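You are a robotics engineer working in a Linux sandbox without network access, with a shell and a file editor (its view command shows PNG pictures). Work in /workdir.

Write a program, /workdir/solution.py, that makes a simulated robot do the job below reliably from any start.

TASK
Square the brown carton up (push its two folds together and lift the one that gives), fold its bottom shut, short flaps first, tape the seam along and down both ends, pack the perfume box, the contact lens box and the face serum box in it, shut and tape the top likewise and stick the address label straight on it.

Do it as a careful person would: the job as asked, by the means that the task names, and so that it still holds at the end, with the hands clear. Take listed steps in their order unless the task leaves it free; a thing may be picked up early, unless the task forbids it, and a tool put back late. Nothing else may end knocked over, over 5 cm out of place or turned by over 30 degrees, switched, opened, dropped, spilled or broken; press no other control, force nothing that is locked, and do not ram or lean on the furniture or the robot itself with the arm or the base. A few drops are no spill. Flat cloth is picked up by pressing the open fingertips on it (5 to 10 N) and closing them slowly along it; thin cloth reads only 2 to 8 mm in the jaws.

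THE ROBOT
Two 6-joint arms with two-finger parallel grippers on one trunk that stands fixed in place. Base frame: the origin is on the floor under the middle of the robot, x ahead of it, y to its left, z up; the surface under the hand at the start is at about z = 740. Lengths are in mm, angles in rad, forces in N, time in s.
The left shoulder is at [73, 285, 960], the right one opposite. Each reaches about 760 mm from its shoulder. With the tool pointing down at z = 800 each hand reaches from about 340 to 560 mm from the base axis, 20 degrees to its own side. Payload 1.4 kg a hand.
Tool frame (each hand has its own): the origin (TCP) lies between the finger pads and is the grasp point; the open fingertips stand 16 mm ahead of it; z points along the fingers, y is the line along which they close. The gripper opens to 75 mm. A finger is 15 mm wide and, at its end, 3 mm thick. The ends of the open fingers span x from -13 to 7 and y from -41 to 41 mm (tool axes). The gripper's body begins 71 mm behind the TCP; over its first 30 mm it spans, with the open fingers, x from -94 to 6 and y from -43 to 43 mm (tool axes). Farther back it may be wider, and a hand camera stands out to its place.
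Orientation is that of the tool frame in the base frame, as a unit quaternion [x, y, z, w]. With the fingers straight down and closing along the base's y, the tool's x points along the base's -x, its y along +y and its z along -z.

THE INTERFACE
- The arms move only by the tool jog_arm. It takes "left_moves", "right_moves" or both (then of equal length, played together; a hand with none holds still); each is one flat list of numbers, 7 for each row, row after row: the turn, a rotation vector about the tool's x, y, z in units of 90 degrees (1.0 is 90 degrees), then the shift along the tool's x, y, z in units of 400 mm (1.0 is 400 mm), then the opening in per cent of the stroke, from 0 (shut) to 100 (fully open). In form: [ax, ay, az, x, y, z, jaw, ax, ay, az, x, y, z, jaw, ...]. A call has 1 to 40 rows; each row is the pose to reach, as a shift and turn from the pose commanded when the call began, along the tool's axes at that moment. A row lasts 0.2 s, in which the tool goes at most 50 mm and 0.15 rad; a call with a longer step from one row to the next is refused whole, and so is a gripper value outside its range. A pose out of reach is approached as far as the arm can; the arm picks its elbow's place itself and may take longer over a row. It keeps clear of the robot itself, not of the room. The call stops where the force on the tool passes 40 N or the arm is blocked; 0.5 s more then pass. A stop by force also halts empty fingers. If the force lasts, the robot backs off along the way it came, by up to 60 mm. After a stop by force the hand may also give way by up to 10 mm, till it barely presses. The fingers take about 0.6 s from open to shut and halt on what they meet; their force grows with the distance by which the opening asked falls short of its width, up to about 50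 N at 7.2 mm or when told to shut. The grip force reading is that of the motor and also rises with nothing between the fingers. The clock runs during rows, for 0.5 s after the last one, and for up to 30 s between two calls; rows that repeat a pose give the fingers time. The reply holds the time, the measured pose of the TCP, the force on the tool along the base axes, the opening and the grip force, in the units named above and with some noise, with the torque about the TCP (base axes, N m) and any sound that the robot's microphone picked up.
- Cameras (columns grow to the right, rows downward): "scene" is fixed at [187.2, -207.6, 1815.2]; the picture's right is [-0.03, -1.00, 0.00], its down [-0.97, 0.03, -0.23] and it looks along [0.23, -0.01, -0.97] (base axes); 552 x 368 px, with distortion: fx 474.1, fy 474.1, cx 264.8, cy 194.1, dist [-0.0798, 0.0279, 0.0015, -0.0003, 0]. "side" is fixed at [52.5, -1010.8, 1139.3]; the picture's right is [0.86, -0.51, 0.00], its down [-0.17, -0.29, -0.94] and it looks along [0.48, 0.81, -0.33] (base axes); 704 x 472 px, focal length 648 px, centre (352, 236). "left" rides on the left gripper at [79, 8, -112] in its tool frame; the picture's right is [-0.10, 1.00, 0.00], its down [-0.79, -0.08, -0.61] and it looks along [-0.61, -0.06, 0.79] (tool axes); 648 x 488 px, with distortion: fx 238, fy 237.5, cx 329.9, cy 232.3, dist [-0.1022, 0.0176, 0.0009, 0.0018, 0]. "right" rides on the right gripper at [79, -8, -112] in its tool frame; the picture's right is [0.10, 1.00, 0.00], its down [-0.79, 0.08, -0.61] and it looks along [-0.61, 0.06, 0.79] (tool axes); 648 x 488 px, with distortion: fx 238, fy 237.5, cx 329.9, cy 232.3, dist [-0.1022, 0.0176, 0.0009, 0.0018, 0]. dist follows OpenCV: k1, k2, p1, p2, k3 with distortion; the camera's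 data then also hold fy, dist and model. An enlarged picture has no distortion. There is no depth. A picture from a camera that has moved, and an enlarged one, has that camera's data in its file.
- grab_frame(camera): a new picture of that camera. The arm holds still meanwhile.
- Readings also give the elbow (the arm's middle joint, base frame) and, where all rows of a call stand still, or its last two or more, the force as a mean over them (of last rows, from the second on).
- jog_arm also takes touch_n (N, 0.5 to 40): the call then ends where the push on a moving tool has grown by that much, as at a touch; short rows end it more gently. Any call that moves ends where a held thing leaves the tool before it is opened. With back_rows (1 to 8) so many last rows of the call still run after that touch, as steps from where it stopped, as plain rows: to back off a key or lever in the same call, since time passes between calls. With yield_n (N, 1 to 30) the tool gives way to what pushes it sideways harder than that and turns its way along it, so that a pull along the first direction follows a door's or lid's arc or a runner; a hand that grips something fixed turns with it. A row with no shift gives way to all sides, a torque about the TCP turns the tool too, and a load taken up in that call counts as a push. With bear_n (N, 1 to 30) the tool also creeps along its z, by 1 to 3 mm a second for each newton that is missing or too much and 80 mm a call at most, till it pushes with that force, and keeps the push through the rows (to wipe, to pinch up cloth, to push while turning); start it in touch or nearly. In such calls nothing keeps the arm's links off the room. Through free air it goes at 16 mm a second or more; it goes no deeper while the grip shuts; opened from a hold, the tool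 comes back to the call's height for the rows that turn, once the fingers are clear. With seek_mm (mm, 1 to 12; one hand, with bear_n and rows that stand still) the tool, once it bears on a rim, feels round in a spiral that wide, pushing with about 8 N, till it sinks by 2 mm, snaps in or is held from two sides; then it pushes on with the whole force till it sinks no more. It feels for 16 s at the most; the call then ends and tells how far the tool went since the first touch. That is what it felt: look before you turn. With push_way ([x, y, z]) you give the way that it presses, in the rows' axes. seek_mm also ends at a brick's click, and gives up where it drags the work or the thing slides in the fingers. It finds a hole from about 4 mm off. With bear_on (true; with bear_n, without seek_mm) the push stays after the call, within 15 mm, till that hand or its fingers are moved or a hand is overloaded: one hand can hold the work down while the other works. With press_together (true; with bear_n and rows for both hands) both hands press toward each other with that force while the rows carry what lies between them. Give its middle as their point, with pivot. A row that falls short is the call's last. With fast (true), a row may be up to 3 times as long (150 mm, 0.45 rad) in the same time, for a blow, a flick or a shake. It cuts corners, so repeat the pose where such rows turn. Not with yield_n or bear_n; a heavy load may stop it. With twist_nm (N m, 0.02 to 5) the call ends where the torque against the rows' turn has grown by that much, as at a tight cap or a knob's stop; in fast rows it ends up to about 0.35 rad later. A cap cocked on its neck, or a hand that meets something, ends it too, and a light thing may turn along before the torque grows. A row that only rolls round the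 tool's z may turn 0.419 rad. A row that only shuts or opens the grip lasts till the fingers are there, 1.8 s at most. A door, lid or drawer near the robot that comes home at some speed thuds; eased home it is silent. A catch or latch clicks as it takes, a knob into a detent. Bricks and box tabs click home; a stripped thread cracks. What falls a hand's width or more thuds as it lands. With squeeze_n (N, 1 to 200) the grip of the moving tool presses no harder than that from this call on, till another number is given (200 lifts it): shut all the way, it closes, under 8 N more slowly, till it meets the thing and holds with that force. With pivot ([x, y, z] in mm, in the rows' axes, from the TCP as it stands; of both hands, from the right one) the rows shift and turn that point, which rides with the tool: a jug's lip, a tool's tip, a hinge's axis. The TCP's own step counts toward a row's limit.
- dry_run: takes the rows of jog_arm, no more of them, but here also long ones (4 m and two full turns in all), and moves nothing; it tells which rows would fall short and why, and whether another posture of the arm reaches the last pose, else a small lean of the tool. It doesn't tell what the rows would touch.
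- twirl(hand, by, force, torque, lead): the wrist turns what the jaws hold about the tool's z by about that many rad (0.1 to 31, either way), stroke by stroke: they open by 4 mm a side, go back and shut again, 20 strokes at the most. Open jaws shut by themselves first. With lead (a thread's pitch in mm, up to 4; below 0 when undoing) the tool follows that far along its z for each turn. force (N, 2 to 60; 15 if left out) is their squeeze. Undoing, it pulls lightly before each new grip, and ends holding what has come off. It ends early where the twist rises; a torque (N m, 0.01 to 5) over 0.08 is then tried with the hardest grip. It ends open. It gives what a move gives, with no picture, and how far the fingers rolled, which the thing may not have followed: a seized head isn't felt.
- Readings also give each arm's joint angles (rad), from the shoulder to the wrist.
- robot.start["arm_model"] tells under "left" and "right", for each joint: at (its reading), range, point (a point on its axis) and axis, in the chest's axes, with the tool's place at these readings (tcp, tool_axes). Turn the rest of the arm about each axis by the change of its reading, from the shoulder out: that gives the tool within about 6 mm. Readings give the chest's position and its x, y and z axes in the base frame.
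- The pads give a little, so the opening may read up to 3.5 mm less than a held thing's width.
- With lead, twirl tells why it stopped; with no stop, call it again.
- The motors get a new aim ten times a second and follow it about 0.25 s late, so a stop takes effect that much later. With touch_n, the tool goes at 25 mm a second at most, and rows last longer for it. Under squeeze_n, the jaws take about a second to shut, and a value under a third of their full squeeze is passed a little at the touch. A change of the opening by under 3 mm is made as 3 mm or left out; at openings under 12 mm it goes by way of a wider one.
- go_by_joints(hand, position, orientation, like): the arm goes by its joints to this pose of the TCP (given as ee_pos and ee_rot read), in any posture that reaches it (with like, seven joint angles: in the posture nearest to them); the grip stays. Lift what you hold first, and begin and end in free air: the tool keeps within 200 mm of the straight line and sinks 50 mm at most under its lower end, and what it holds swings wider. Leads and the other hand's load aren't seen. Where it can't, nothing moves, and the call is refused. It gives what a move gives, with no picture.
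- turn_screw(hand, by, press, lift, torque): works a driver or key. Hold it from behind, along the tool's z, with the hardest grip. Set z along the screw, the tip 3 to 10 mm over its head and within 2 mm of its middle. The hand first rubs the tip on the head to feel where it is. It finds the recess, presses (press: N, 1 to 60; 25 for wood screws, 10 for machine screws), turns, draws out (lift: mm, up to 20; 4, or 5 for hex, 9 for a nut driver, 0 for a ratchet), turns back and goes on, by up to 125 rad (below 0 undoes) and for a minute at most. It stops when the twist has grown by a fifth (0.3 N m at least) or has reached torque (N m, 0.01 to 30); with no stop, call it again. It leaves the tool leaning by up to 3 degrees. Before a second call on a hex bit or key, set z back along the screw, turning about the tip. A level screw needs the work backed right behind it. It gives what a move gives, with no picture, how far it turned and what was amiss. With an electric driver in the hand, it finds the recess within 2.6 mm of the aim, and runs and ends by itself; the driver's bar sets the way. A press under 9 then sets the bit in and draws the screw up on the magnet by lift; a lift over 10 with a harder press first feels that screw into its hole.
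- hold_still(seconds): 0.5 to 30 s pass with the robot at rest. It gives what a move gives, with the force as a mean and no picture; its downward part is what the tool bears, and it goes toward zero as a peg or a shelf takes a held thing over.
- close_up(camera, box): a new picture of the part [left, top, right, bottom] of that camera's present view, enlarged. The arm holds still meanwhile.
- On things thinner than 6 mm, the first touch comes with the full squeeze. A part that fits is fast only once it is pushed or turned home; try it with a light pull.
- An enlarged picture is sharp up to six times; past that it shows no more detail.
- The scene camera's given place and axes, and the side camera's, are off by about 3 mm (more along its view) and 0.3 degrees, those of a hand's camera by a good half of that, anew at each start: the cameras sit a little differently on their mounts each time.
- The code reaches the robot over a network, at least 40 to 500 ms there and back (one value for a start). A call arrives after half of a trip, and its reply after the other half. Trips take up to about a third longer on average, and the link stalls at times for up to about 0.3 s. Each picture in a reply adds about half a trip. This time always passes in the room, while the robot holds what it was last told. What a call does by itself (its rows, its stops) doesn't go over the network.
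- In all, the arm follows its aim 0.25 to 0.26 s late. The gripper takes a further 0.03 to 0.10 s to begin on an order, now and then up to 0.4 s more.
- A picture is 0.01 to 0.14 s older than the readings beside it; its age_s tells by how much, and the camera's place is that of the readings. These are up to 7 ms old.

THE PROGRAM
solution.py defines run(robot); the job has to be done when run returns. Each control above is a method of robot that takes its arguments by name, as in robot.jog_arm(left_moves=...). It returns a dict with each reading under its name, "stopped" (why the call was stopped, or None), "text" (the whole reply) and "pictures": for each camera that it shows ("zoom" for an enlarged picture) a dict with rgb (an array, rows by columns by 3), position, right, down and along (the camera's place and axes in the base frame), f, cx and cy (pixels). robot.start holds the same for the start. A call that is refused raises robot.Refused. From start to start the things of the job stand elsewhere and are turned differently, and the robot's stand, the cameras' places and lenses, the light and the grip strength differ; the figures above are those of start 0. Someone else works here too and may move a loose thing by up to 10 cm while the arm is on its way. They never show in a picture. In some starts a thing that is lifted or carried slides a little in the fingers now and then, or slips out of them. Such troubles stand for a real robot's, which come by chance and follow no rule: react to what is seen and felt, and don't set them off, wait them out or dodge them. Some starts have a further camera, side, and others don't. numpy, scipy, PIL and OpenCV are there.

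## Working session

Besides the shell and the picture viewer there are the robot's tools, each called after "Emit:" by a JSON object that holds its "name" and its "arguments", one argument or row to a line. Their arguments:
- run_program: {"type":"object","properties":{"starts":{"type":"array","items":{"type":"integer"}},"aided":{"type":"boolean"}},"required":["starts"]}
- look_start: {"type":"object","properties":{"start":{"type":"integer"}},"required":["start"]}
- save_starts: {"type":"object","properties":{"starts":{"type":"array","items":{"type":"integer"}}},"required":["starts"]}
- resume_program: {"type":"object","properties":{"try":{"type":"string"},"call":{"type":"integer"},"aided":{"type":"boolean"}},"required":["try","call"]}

Start 0 reads:
time: 0.0
left_ee_pos: [274.3, -2.5, 955.8]
left_ee_rot: [0.003, 1.0, 0.0, 0.003]
left_wrist_force: [-0.7, 0.8, 0.1]
left_torque: [-0.03, -0.02, -0.03]
left_finger_gap: 74.9
left_grasp_force: 0.0
left_joint angles: [0.867, 0.492, 0.0, 1.304, 1.34, 1.576, 0.86]
left_elbow: [153.9, 189.9, 1193.0]
right_ee_pos: [242.3, -311.8, 955.2]
right_ee_rot: [-0.003, 1.0, 0.001, 0.0]
right_wrist_force: [-0.7, -0.2, 1.0]
right_torque: [0.05, 0.01, 0.0]
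right_finger_gap: 74.9
right_grasp_force: 0.1
right_joint angles: [-0.052, -0.169, 0.0, 2.079, 1.232, 1.569, -0.058]
right_elbow: [36.0, -299.0, 1220.2]
chest position: [-0.2, -0.1, 960.0]
chest axes: [[1.0, 0.0, 0.0], [0.0, 1.0, 0.0], [0.0, 0.0, 1.0]]
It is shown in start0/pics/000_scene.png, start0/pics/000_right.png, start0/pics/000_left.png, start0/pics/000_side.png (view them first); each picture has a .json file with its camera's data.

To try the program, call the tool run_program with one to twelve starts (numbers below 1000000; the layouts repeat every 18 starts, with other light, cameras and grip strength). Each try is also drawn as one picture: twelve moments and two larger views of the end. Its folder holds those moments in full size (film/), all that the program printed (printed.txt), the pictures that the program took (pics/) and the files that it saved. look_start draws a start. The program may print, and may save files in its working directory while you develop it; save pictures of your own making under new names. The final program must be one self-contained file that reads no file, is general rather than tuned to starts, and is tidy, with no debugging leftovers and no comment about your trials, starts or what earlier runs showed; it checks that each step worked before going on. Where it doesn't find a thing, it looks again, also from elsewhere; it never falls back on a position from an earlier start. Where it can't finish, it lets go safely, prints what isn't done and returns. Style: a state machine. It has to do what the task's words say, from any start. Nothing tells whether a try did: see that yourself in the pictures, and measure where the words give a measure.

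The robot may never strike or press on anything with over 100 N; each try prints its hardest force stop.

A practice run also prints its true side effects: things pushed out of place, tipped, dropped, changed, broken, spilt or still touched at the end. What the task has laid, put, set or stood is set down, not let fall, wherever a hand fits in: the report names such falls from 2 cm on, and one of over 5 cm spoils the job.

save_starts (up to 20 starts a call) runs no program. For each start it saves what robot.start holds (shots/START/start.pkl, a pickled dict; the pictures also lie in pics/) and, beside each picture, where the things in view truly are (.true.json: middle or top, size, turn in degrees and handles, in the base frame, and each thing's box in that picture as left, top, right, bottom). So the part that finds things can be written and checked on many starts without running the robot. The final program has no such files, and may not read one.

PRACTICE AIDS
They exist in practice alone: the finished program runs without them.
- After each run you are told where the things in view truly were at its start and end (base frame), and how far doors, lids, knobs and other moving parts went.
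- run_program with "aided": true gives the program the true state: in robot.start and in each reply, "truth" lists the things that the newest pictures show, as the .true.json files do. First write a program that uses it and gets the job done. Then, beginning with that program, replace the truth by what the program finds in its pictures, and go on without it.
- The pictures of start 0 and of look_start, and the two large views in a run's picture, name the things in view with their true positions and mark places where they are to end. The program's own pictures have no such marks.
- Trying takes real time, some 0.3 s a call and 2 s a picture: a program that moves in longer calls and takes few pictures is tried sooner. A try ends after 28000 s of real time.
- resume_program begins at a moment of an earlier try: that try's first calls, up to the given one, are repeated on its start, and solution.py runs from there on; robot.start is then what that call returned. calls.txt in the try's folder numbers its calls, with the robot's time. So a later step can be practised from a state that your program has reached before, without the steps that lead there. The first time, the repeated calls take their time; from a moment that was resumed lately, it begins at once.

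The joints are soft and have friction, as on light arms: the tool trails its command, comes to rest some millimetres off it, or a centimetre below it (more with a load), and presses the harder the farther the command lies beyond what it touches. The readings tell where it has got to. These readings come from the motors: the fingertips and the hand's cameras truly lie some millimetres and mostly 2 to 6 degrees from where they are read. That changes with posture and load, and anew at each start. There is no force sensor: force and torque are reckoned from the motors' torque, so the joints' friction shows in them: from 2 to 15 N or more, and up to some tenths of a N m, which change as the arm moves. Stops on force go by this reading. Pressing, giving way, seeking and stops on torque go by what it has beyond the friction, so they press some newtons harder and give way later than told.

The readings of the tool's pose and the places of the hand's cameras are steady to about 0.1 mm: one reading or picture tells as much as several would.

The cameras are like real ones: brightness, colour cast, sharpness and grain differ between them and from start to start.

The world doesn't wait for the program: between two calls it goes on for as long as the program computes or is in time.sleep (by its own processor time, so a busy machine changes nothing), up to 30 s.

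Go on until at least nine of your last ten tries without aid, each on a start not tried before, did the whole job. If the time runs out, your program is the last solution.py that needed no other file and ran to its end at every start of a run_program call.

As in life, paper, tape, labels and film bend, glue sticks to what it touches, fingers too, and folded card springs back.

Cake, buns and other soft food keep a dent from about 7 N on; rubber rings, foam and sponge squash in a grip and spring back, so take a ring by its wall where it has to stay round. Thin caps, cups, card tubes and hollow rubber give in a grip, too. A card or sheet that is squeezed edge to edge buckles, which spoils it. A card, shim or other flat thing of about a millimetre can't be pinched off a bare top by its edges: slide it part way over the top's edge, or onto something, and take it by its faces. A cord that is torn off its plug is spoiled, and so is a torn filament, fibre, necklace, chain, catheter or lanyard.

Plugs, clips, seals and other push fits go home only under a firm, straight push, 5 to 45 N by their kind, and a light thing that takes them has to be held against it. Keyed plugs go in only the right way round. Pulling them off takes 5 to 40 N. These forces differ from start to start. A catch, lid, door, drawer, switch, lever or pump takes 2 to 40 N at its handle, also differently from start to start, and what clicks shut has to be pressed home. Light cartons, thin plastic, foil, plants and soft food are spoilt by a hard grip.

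```bash
cd /workdir; ls -laR . | head -50; cat start0/pics/*.json; nproc; free -g; python3 -V
```

```text
.:
total 16
drwxr-xr-x  4 agent agent 4096 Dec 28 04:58 .
drwxr-xr-x 22 root  root  4096 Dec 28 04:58 ..
drwxr-xr-x  2 agent agent 4096 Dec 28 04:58 pics
drwxr-xr-x  3 agent agent 4096 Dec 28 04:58 start0

./pics:
total 8
drwxr-xr-x 2 agent agent 4096 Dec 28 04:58 .
drwxr-xr-x 4 agent agent 4096 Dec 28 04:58 ..

./start0:
total 12
drwxr-xr-x 3 agent agent 4096 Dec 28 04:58 .
drwxr-xr-x 4 agent agent 4096 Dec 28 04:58 ..
drwxr-xr-x 2 agent agent 4096 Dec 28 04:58 pics

./start0/pics:
total 1696
drwxr-xr-x 2 agent agent   4096 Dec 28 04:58 .
drwxr-xr-x 3 agent agent   4096 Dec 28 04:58 ..
-rw-r--r-- 1 agent agent    273 Jan  1  1970 000_left.json
-rw-r--r-- 1 agent agent 435079 Jan  1  1970 000_left.png
-rw-r--r-- 1 agent agent    272 Jan  1  1970 000_right.json
-rw-r--r-- 1 agent agent 455825 Jan  1  1970 000_right.png
-rw-r--r-- 1 agent agent    277 Jan  1  1970 000_scene.json
-rw-r--r-- 1 agent agent 325631 Jan  1  1970 000_scene.png
-rw-r--r-- 1 agent agent    195 Jan  1  1970 000_side.json
-rw-r--r-- 1 agent agent 484531 Jan  1  1970 000_side.png
{"position": [195.7, 6.3, 1068.2], "right": [0.1029, 0.9947, 0.0006], "down": [0.7816, -0.0812, 0.6185], "along": [0.6153, -0.0631, -0.7858], "f": 238.0, "cx": 329.9, "cy": 232.3, "fy": 237.5, "dist": [-0.1022, 0.0176, 0.0009, 0.0018, 0], "model": "radial", "age_s": 0.055}{"position": [163.8, -319.3, 1067.5], "right": [-0.1029, 0.9946, 0.0029], "down": [0.786, 0.0796, 0.6131], "along": [0.6096, 0.0654, -0.79], "f": 238.0, "cx": 329.9, "cy": 232.3, "fy": 237.5, "dist": [-0.1022, 0.0176, 0.0009, 0.0018, 0], "model": "radial", "age_s": 0.055}{"position": [187.2, -207.6, 1815.2], "right": [-0.0333, -0.9994, 0.0], "down": [-0.9737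, 0.0325, -0.2257], "along": [0.2256, -0.0075, -0.9742], "f": 474.1, "cx": 264.8, "cy": 194.1, "fy": 474.1, "dist": [-0.0798, 0.0279, 0.0015, -0.0003, 0], "model": "radial", "age_s": 0.046}{"position": [52.5, -1010.8, 1139.3], "right": [0.8626, -0.5059, 0.0], "down": [-0.1684, -0.2872, -0.9429], "along": [0.477, 0.8134, -0.333], "f": 647.9, "cx": 352.0, "cy": 236.0, "age_s": 0.094}2
               total        used        free      shared  buff/cache   available
Mem:               3           0           3           0           0           3
Swap:              0           0           0
Python 3.13.15
```

View /workdir/start0/pics/000_scene.png

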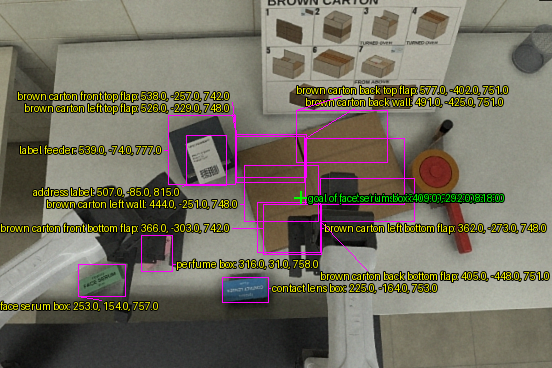

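View /workdir/start0/pics/000_side.png

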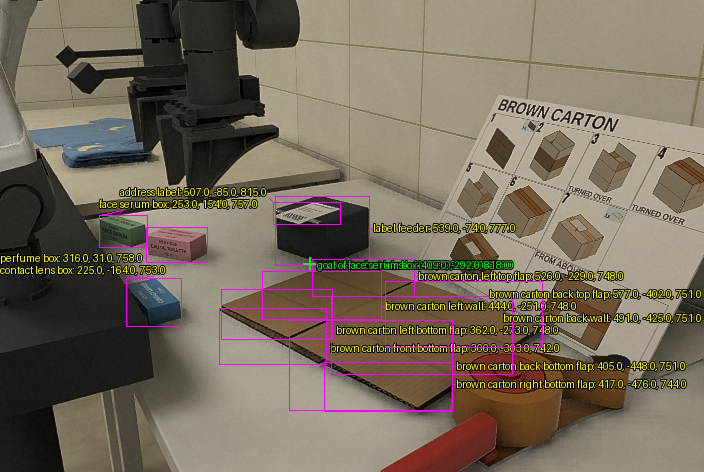

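View /workdir/start0/pics/000_left.png

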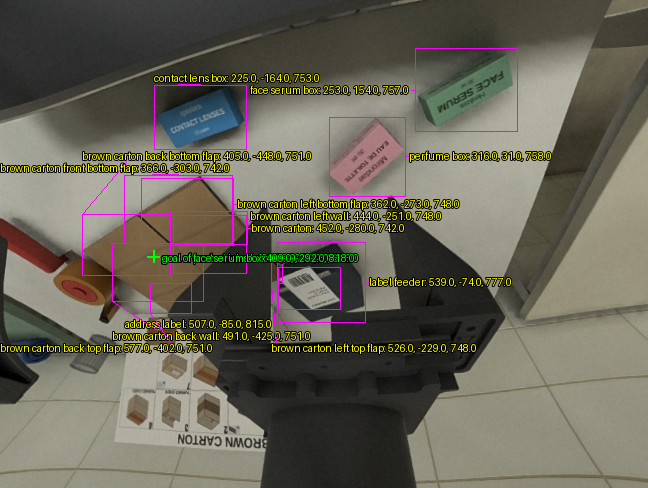

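View /workdir/start0/pics/000_right.png

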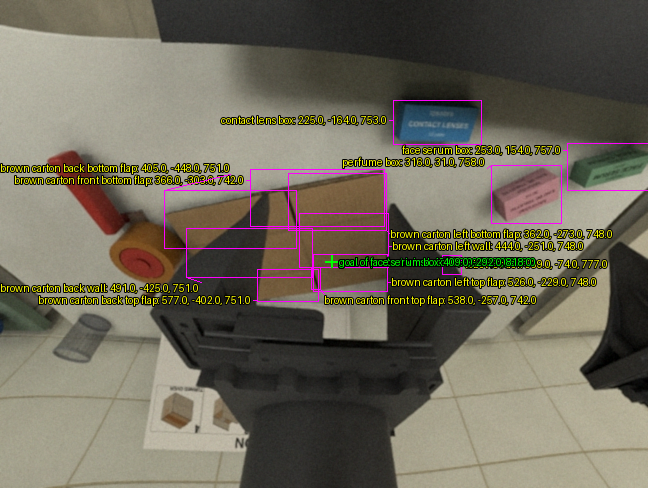

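Emit:
{"name": "save_starts", "arguments": {
  "starts": [0,1,2,3,4,5,6,7,8,9,10,11,12,13,14,15,16,17]
}}

```text
shots/0: start.pkl, pics/000_scene.true.json, pics/000_right.true.json, pics/000_left.true.json, pics/000_side.true.json
shots/1: start.pkl, pics/000_scene.true.json, pics/000_right.true.json, pics/000_left.true.json, pics/000_side.true.json
shots/2: start.pkl, pics/000_scene.true.json, pics/000_right.true.json, pics/000_left.true.json, pics/000_side.true.json
shots/3: start.pkl, pics/000_scene.true.json, pics/000_right.true.json, pics/000_left.true.json, pics/000_side.true.json
shots/4: start.pkl, pics/000_scene.true.json, pics/000_right.true.json, pics/000_left.true.json, pics/000_side.true.json
shots/5: start.pkl, pics/000_scene.true.json, pics/000_right.true.json, pics/000_left.true.json, pics/000_side.true.json
shots/6: start.pkl, pics/000_scene.true.json, pics/000_right.true.json, pics/000_left.true.json, pics/000_side.true.json
shots/7: start.pkl, pics/000_scene.true.json, pics/000_right.true.json, pics/000_left.true.json, pics/000_side.true.json
shots/8: start.pkl, pics/000_scene.true.json, pics/000_right.true.json, pics/000_left.true.json, pics/000_side.true.json
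shots/9: start.pkl, pics/000_scene.true.json, pics/000_right.true.json, pics/000_left.true.json, pics/000_side.true.json
shots/10: start.pkl, pics/000_scene.true.json, pics/000_right.true.json, pics/000_left.true.json, pics/000_side.true.json
shots/11: start.pkl, pics/000_scene.true.json, pics/000_right.true.json, pics/000_left.true.json, pics/000_side.true.json
shots/12: start.pkl, pics/000_scene.true.json, pics/000_right.true.json, pics/000_left.true.json, pics/000_side.true.json
shots/13: start.pkl, pics/000_scene.true.json, pics/000_right.true.json, pics/000_left.true.json, pics/000_side.true.json
shots/14: start.pkl, pics/000_scene.true.json, pics/000_right.true.json, pics/000_left.true.json, pics/000_side.true.json
shots/15: start.pkl, pics/000_scene.true.json, pics/000_right.true.json, pics/000_left.true.json, pics/000_side.true.json
shots/16: start.pkl, pics/000_scene.true.json, pics/000_right.true.json, pics/000_left.true.json, pics/000_side.true.json
shots/17: start.pkl, pics/000_scene.true.json, pics/000_right.true.json, pics/000_left.true.json, pics/000_side.true.json
```

```bash
cd /workdir; ls -R shots/0; cat shots/0/pics/000_scene.true.json; echo; python3 -c "
import pickle
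s=pickle.load(open('shots/0/start.pkl','rb'))
for k,v in s.items():
    if k=='pictures':
        for c,p in v.items(): print(c,{a:(b.shape if hasattr(b,'shape') else b) for a,b in p.items()})
    else: print(k,repr(v))
"; pip list 2>/dev/null
```

```text
shots/0:
pics
start.pkl

shots/0/pics:
000_left.json
000_left.png
000_left.true.json
000_right.json
000_right.png
000_right.true.json
000_scene.json
000_scene.png
000_scene.true.json
000_side.json
000_side.png
000_side.true.json
{"time_s": 0.0, "things": [{"name": "brown carton", "centre": [452.0, -280.0, 742.0], "size": [210.0, 101.0, 4.0], "yaw": -75.0, "tilt": 0, "foot_top_z": [740.0, 743.0]}, {"name": "perfume box", "centre": [316.0, 31.0, 758.0], "size": [88.0, 46.0, 36.0], "yaw": -53.0, "tilt": 0, "foot_top_z": [740.0, 776.0], "box": [141, 235, 172, 271]}, {"name": "brown carton inside", "top": [409.0, -292.0, 818.0], "size": [198.0, 138.0], "yaw": -75.0}, {"name": "contact lens box", "centre": [225.0, -164.0, 753.0], "size": [96.0, 44.0, 26.0], "yaw": 95.0, "tilt": 0, "foot_top_z": [740.0, 766.0], "box": [222, 277, 268, 302]}, {"name": "face serum box", "centre": [253.0, 154.0, 757.0], "size": [92.0, 34.0, 34.0], "yaw": -68.0, "tilt": 0, "foot_top_z": [740.0, 774.0], "box": [78, 264, 125, 296]}, {"name": "address label", "centre": [507.0, -85.0, 815.0], "size": [60.0, 100.0, 0.0], "yaw": -71.0, "tilt": 0, "foot_top_z": [814.0, 816.0], "box": [186, 135, 226, 185]}, {"name": "brown carton left bottom flap", "centre": [362.0, -273.0, 748.0], "handles": [[339.0, -304.0, 749.0]], "moves": "turns", "axis": [0.26, -0.96, 0.03], "pivot": [399.0, -263.0, 748.0], "now": 0.0, "shut_open": [90.0, 0.0], "box": [257, 202, 320, 252]}, {"name": "brown carton front bottom flap", "centre": [366.0, -303.0, 742.0], "handles": [[328.0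, -278.0, 742.0]], "moves": "turns", "axis": [-0.26, 0.97, 0.0], "pivot": [403.0, -293.0, 742.0], "now": 0.1, "shut_open": [90.0, 0.0], "box": [263, 204, 321, 254]}, {"name": "brown carton left wall", "centre": [444.0, -251.0, 748.0], "moves": "turns", "axis": [-0.97, -0.26, 0.0], "pivot": [464.0, -324.0, 749.0], "now": 2.0, "shut_open": [90.0, 0.0], "box": [244, 165, 318, 221]}, {"name": "brown carton back bottom flap", "centre": [405.0, -448.0, 751.0], "handles": [[385.0, -489.0, 751.0]], "moves": "turns", "axis": [0.26, -0.97, 0.0], "pivot": [442.0, -438.0, 751.0], "now": 0.0, "shut_open": [90.0, 0.0], "box": [320, 178, 414, 221]}, {"name": "brown carton right bottom flap", "centre": [417.0, -476.0, 744.0], "handles": [[382.0, -461.0, 744.0]], "moves": "turns", "axis": [-0.26, 0.96, -0.03], "pivot": [454.0, -466.0, 744.0], "now": -0.0, "shut_open": [90.0, 0.0]}, {"name": "label feeder", "centre": [539.0, -74.0, 777.0], "size": [120.0, 118.0, 75.0], "yaw": -71.0, "tilt": 0, "foot_top_z": [740.0, 815.0], "box": [168, 115, 235, 184]}, {"name": "brown carton back wall", "centre": [491.0, -425.0, 751.0], "moves": "turns", "axis": [-0.97, -0.26, 0.0], "pivot": [518.0, -526.0, 749.0], "now": 178.0, "shut_open": [90.0, 0.0], "box": [305, 138, 404, 204]}, {"name": "brown carton left top flap", "centre": [526.0, -229.0, 748.0], "handles": [[555.0, -221.0, 748.0]], "moves": "turns", "axis": [-0.26, 0.96, -0.03], "pivot": [489.0, -239.0, 748.0], "now": 0.0, "shut_open": [90.0, 0.0], "box": [236, 136, 304, 182]}, {"name": "brown carton front top flap", "centre": [538.0, -257.0, 742.0], "handles": [[566.0, -249.0, 742.0]], "moves": "turns", "axis": [0.26, -0.97, 0.0], "pivot": [501.0, -267.0, 742.0], "now": 0.0, "shut_open": [90.0, 0.0], "box": [236, 134, 306, 177]}, {"name": "brown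 carton back top flap", "centre": [577.0, -402.0, 751.0], "handles": [[605.0, -394.0, 751.0]], "moves": "turns", "axis": [-0.26, 0.97, 0.0], "pivot": [540.0, -412.0, 751.0], "now": -0.1, "shut_open": [90.0, 0.0], "box": [296, 110, 387, 162]}]}
stopped None
text 'time: 0.0\nleft_ee_pos: [274.3, -2.5, 955.8]\nleft_ee_rot: [0.003, 1.0, 0.0, 0.003]\nleft_wrist_force: [-0.7, 0.8, 0.1]\nleft_torque: [-0.03, -0.02, -0.03]\nleft_finger_gap: 74.9\nleft_grasp_force: 0.0\nleft_joint angles: [0.867, 0.492, 0.0, 1.304, 1.34, 1.576, 0.86]\nleft_elbow: [153.9, 189.9, 1193.0]\nright_ee_pos: [242.3, -311.8, 955.2]\nright_ee_rot: [-0.003, 1.0, 0.001, 0.0]\nright_wrist_force: [-0.7, -0.2, 1.0]\nright_torque: [0.05, 0.01, 0.0]\nright_finger_gap: 74.9\nright_grasp_force: 0.1\nright_joint angles: [-0.052, -0.169, 0.0, 2.079, 1.232, 1.569, -0.058]\nright_elbow: [36.0, -299.0, 1220.2]\nchest position: [-0.2, -0.1, 960.0]\nchest axes: [[1.0, 0.0, 0.0], [0.0, 1.0, 0.0], [0.0, 0.0, 1.0]]'
time 0.0
left_ee_pos [274.3, -2.5, 955.8]
left_ee_rot [0.003, 1.0, 0.0, 0.003]
left_wrist_force [-0.7, 0.8, 0.1]
left_torque [-0.03, -0.02, -0.03]
left_finger_gap 74.9
left_grasp_force 0.0
left_joint angles [0.867, 0.492, 0.0, 1.304, 1.34, 1.576, 0.86]
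left_elbow [153.9, 189.9, 1193.0]
right_ee_pos [242.3, -311.8, 955.2]
right_ee_rot [-0.003, 1.0, 0.001, 0.0]
right_wrist_force [-0.7, -0.2, 1.0]
right_torque [0.05, 0.01, 0.0]
right_finger_gap 74.9
right_grasp_force 0.1
right_joint angles [-0.052, -0.169, 0.0, 2.079, 1.232, 1.569, -0.058]
right_elbow [36.0, -299.0, 1220.2]
chest position [-0.2, -0.1, 960.0]
chest axes [[1.0, 0.0, 0.0], [0.0, 1.0, 0.0], [0.0, 0.0, 1.0]]
scene {'position': (3,), 'right': (3,), 'down': (3,), 'along': (3,), 'f': 474.1, 'cx': 264.8, 'cy': 194.1, 'fy': 474.1, 'dist': (5,), 'model': 'radial', 'age_s': 0.046, 'rgb': (368, 552, 3)}
right {'position': (3,), 'right': (3,), 'down': (3,), 'along': (3,), 'f': 238.0, 'cx': 329.9, 'cy': 232.3, 'fy': 237.5, 'dist': (5,), 'model': 'radial', 'age_s': 0.055, 'rgb': (488, 648, 3)}
left {'position': (3,), 'right': (3,), 'down': (3,), 'along': (3,), 'f': 238.0, 'cx': 329.9, 'cy': 232.3, 'fy': 237.5, 'dist': (5,), 'model': 'radial', 'age_s': 0.055, 'rgb': (488, 648, 3)}
side {'position': (3,), 'right': (3,), 'down': (3,), 'along': (3,), 'f': 647.9, 'cx': 352.0, 'cy': 236.0, 'age_s': 0.094, 'rgb': (472, 704, 3)}
arm_model {'left': {'at': [0.86708, 0.49201, 0.0, 1.30428, 1.34024, 1.57551, 0.86115], 'range': [[-2.58309, 3.01942], [-1.53589, 2.05949], [0.0, 0.0], [0.03491, 3.05433], [-1.53589, 1.53589], [0.03491, 3.10669], [-2.05949, 2.05949]], 'point': [[60.0, 300.0, -40.9], [72.9, 284.7, 0.0], [72.9, 284.7, 0.0], [153.6, 189.7, 232.7], [316.8, -2.6, 236.4], [342.6, -33.0, 162.6], [317.3, -2.9, 127.1]], 'axis': [[0.0, 0.0, -1.0], [0.7624, 0.6471, 0.0], [0.0, 0.0, 0.0], [0.7624, 0.6471, 0.0], [0.7624, 0.6471, 0.0], [0.6471, -0.7624, 0.0051], [-0.0069, 0.0008, 1.0]], 'slides': [False, False, False, False, False, False, False], 'tcp': [274.2, -2.8, -4.2], 'tool_axes':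 [[-1.0, 0.0059, -0.0069], [0.0059, 1.0, -0.0008], [0.0069, -0.0008, -1.0]]}, 'right': {'at': [-0.05219, -0.16912, 0.0, 2.07799, 1.23273, 1.56835, -0.05725], 'range': [[-2.58309, 3.01942], [-1.53589, 2.05949], [0.0, 0.0], [0.03491, 3.05433], [-1.53589, 1.53589], [0.03491, 3.10669], [-2.05949, 2.05949]], 'point': [[60.0, -300.0, -40.9], [80.0, -301.0, 0.0], [80.0, -301.0, 0.0], [35.6, -298.7, 260.2], [286.3, -311.8, 235.6], [325.7, -313.9, 161.6], [286.3, -311.7, 126.3]], 'axis': [[0.0, 0.0, 1.0], [0.0522, 0.9986, 0.0], [0.0, 0.0, 0.0], [0.0522, 0.9986, 0.0], [0.0522, 0.9986, 0.0], [-0.9986, 0.0522, 0.0], [0.0001, 0.0025, -1.0]], 'slides': [False, False, False, False, False, False, False], 'tcp': [242.3, -311.6, -4.7], 'tool_axes': [[-1.0, -0.005, -0.0001], [-0.005, 1.0, 0.0025], [0.0001, 0.0025, -1.0]]}}
```

```bash
cd /workdir; python3 -c "
import pickle,numpy as np,cv2
ims=[];ims2=[]
for i in range(18):
    s=pickle.load(open(f'shots/{i}/start.pkl','rb'))
    p=s['pictures']
    print(i,list(p.keys()),p['scene']['rgb'].shape,p['scene']['position'],p['scene']['f'],s['left_ee_pos'],s['right_ee_pos'],s['chest position'])
    im=cv2.resize(p['scene']['rgb'],(552,368))[:,:,::-1].copy()
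    cv2.putText(im,str(i),(10,30),0,1,(0,0,255),2)
    ims.append(im)
for k in range(2):
    cv2.imwrite(f'/tmp/m{k}.png',np.vstack([np.hstack(ims[k*9+r*3:k*9+r*3+3]) for r in range(3)]))
"; python3 -c "
import numpy,scipy,cv2,PIL;print(numpy.__version__,scipy.__version__,cv2.__version__)
import matplotlib"
```

```text
0 ['scene', 'right', 'left', 'side'] (368, 552, 3) [ 187.2 -207.6 1815.2] 474.1 [274.3, -2.5, 955.8] [242.3, -311.8, 955.2] [-0.2, -0.1, 960.0]
1 ['scene', 'right', 'left', 'side'] (368, 552, 3) [ 349.2 -364.5 1721.5] 474.1 [312.5, 120.7, 955.6] [358.6, -164.4, 955.9] [0.0, 0.2, 960.1]
2 ['scene', 'right', 'left', 'side'] (368, 552, 3) [ 665.2 -108.4 1735.9] 419.8 [261.0, 79.6, 1016.2] [335.6, -208.3, 955.8] [-0.0, -0.1, 959.9]
3 ['scene', 'right', 'left', 'side'] (368, 552, 3) [ 563.9   75.6 1899.8] 394.6 [307.1, 549.0, 955.9] [319.2, -99.0, 956.1] [-0.1, 0.1, 960.2]
4 ['scene', 'right', 'left', 'side'] (368, 552, 3) [ 544.7   99.7 1834.8] 422.7 [371.7, 197.9, 955.6] [259.5, -84.8, 1003.8] [0.1, 0.1, 960.1]
5 ['scene', 'right', 'left', 'side'] (368, 552, 3) [ 706.5   -9.3 1793.3] 444.6 [264.1, 75.2, 1017.4] [348.4, -186.1, 955.6] [0.1, -0.1, 960.0]
6 ['scene', 'right', 'left', 'side'] (368, 552, 3) [  62.3   24.7 1759.7] 415.0 [323.9, 84.9, 955.5] [292.9, -157.8, 1027.2] [0.0, 0.1, 960.0]
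7 ['scene', 'right', 'left', 'side'] (368, 552, 3) [ 711.1   30.1 2132.3] 474.1 [351.7, 183.3, 955.4] [268.8, -55.1, 999.3] [0.1, 0.0, 959.9]
8 ['scene', 'right', 'left', 'side'] (368, 552, 3) [ 128.3 -133.5 1836.2] 385.9 [373.2, 219.6, 955.8] [306.6, -132.0, 955.6] [0.1, -0.1, 959.9]
9 ['scene', 'right', 'left', 'side'] (368, 552, 3) [ 118.2  216.1 1857.3] 396.1 [290.4, 415.5, 995.5] [311.5, -243.1, 955.6] [-0.1, 0.1, 960.1]
10 ['scene', 'right', 'left', 'side'] (368, 552, 3) [  54.5  313.1 1818.1] 460.7 [236.2, 487.8, 1020.7] [319.8, -96.4, 956.0] [0.0, 0.0, 960.0]
11 ['scene', 'right', 'left', 'side'] (368, 552, 3) [ 662.2 -170.8 1797.8] 474.1 [272.8, 447.3, 954.3] [294.7, -157.7, 1026.0] [0.0, 0.0, 960.0]
12 ['scene', 'right', 'left', 'side'] (368, 552, 3) [ 162.7  276.5 2054.4] 474.1 [317.1, 103.2, 956.2] [330.1, -216.9, 955.5] [0.2, 0.0, 959.9]
13 ['scene', 'right', 'left', 'side'] (368, 552, 3) [  39.5   41.6 1781.5] 467.8 [355.5, 172.6, 955.8] [326.2, -76.4, 956.0] [-0.1, 0.1, 960.2]
14 ['scene', 'right', 'left', 'side'] (368, 552, 3) [ 172.3   95.1 1695.5] 444.0 [351.9, 181.9, 955.8] [291.4, -162.1, 1023.3] [0.1, 0.1, 960.3]
15 ['scene', 'right', 'left', 'side'] (368, 552, 3) [ 720.4 -108.1 1797.1] 428.6 [297.4, 151.0, 977.1] [315.9, -107.8, 955.9] [-0.0, 0.0, 959.9]
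16 ['scene', 'right', 'left', 'side'] (368, 552, 3) [ 660.4   78.9 1810.5] 344.8 [310.6, 121.6, 956.0] [319.1, -103.4, 955.9] [-0.1, 0.0, 960.0]
17 ['scene', 'right', 'left', 'side'] (368, 552, 3) [  51.  241. 2122.] 474.1 [306.7, 379.1, 955.3] [362.7, -307.5, 955.9] [0.1, 0.0, 959.8]
2.3.5 1.16.1 4.12.0Traceback (most recent call last):
  File "<string>", line 3, in <module>
    import matplotlib
ModuleNotFoundError: No module named 'matplotlib'
```

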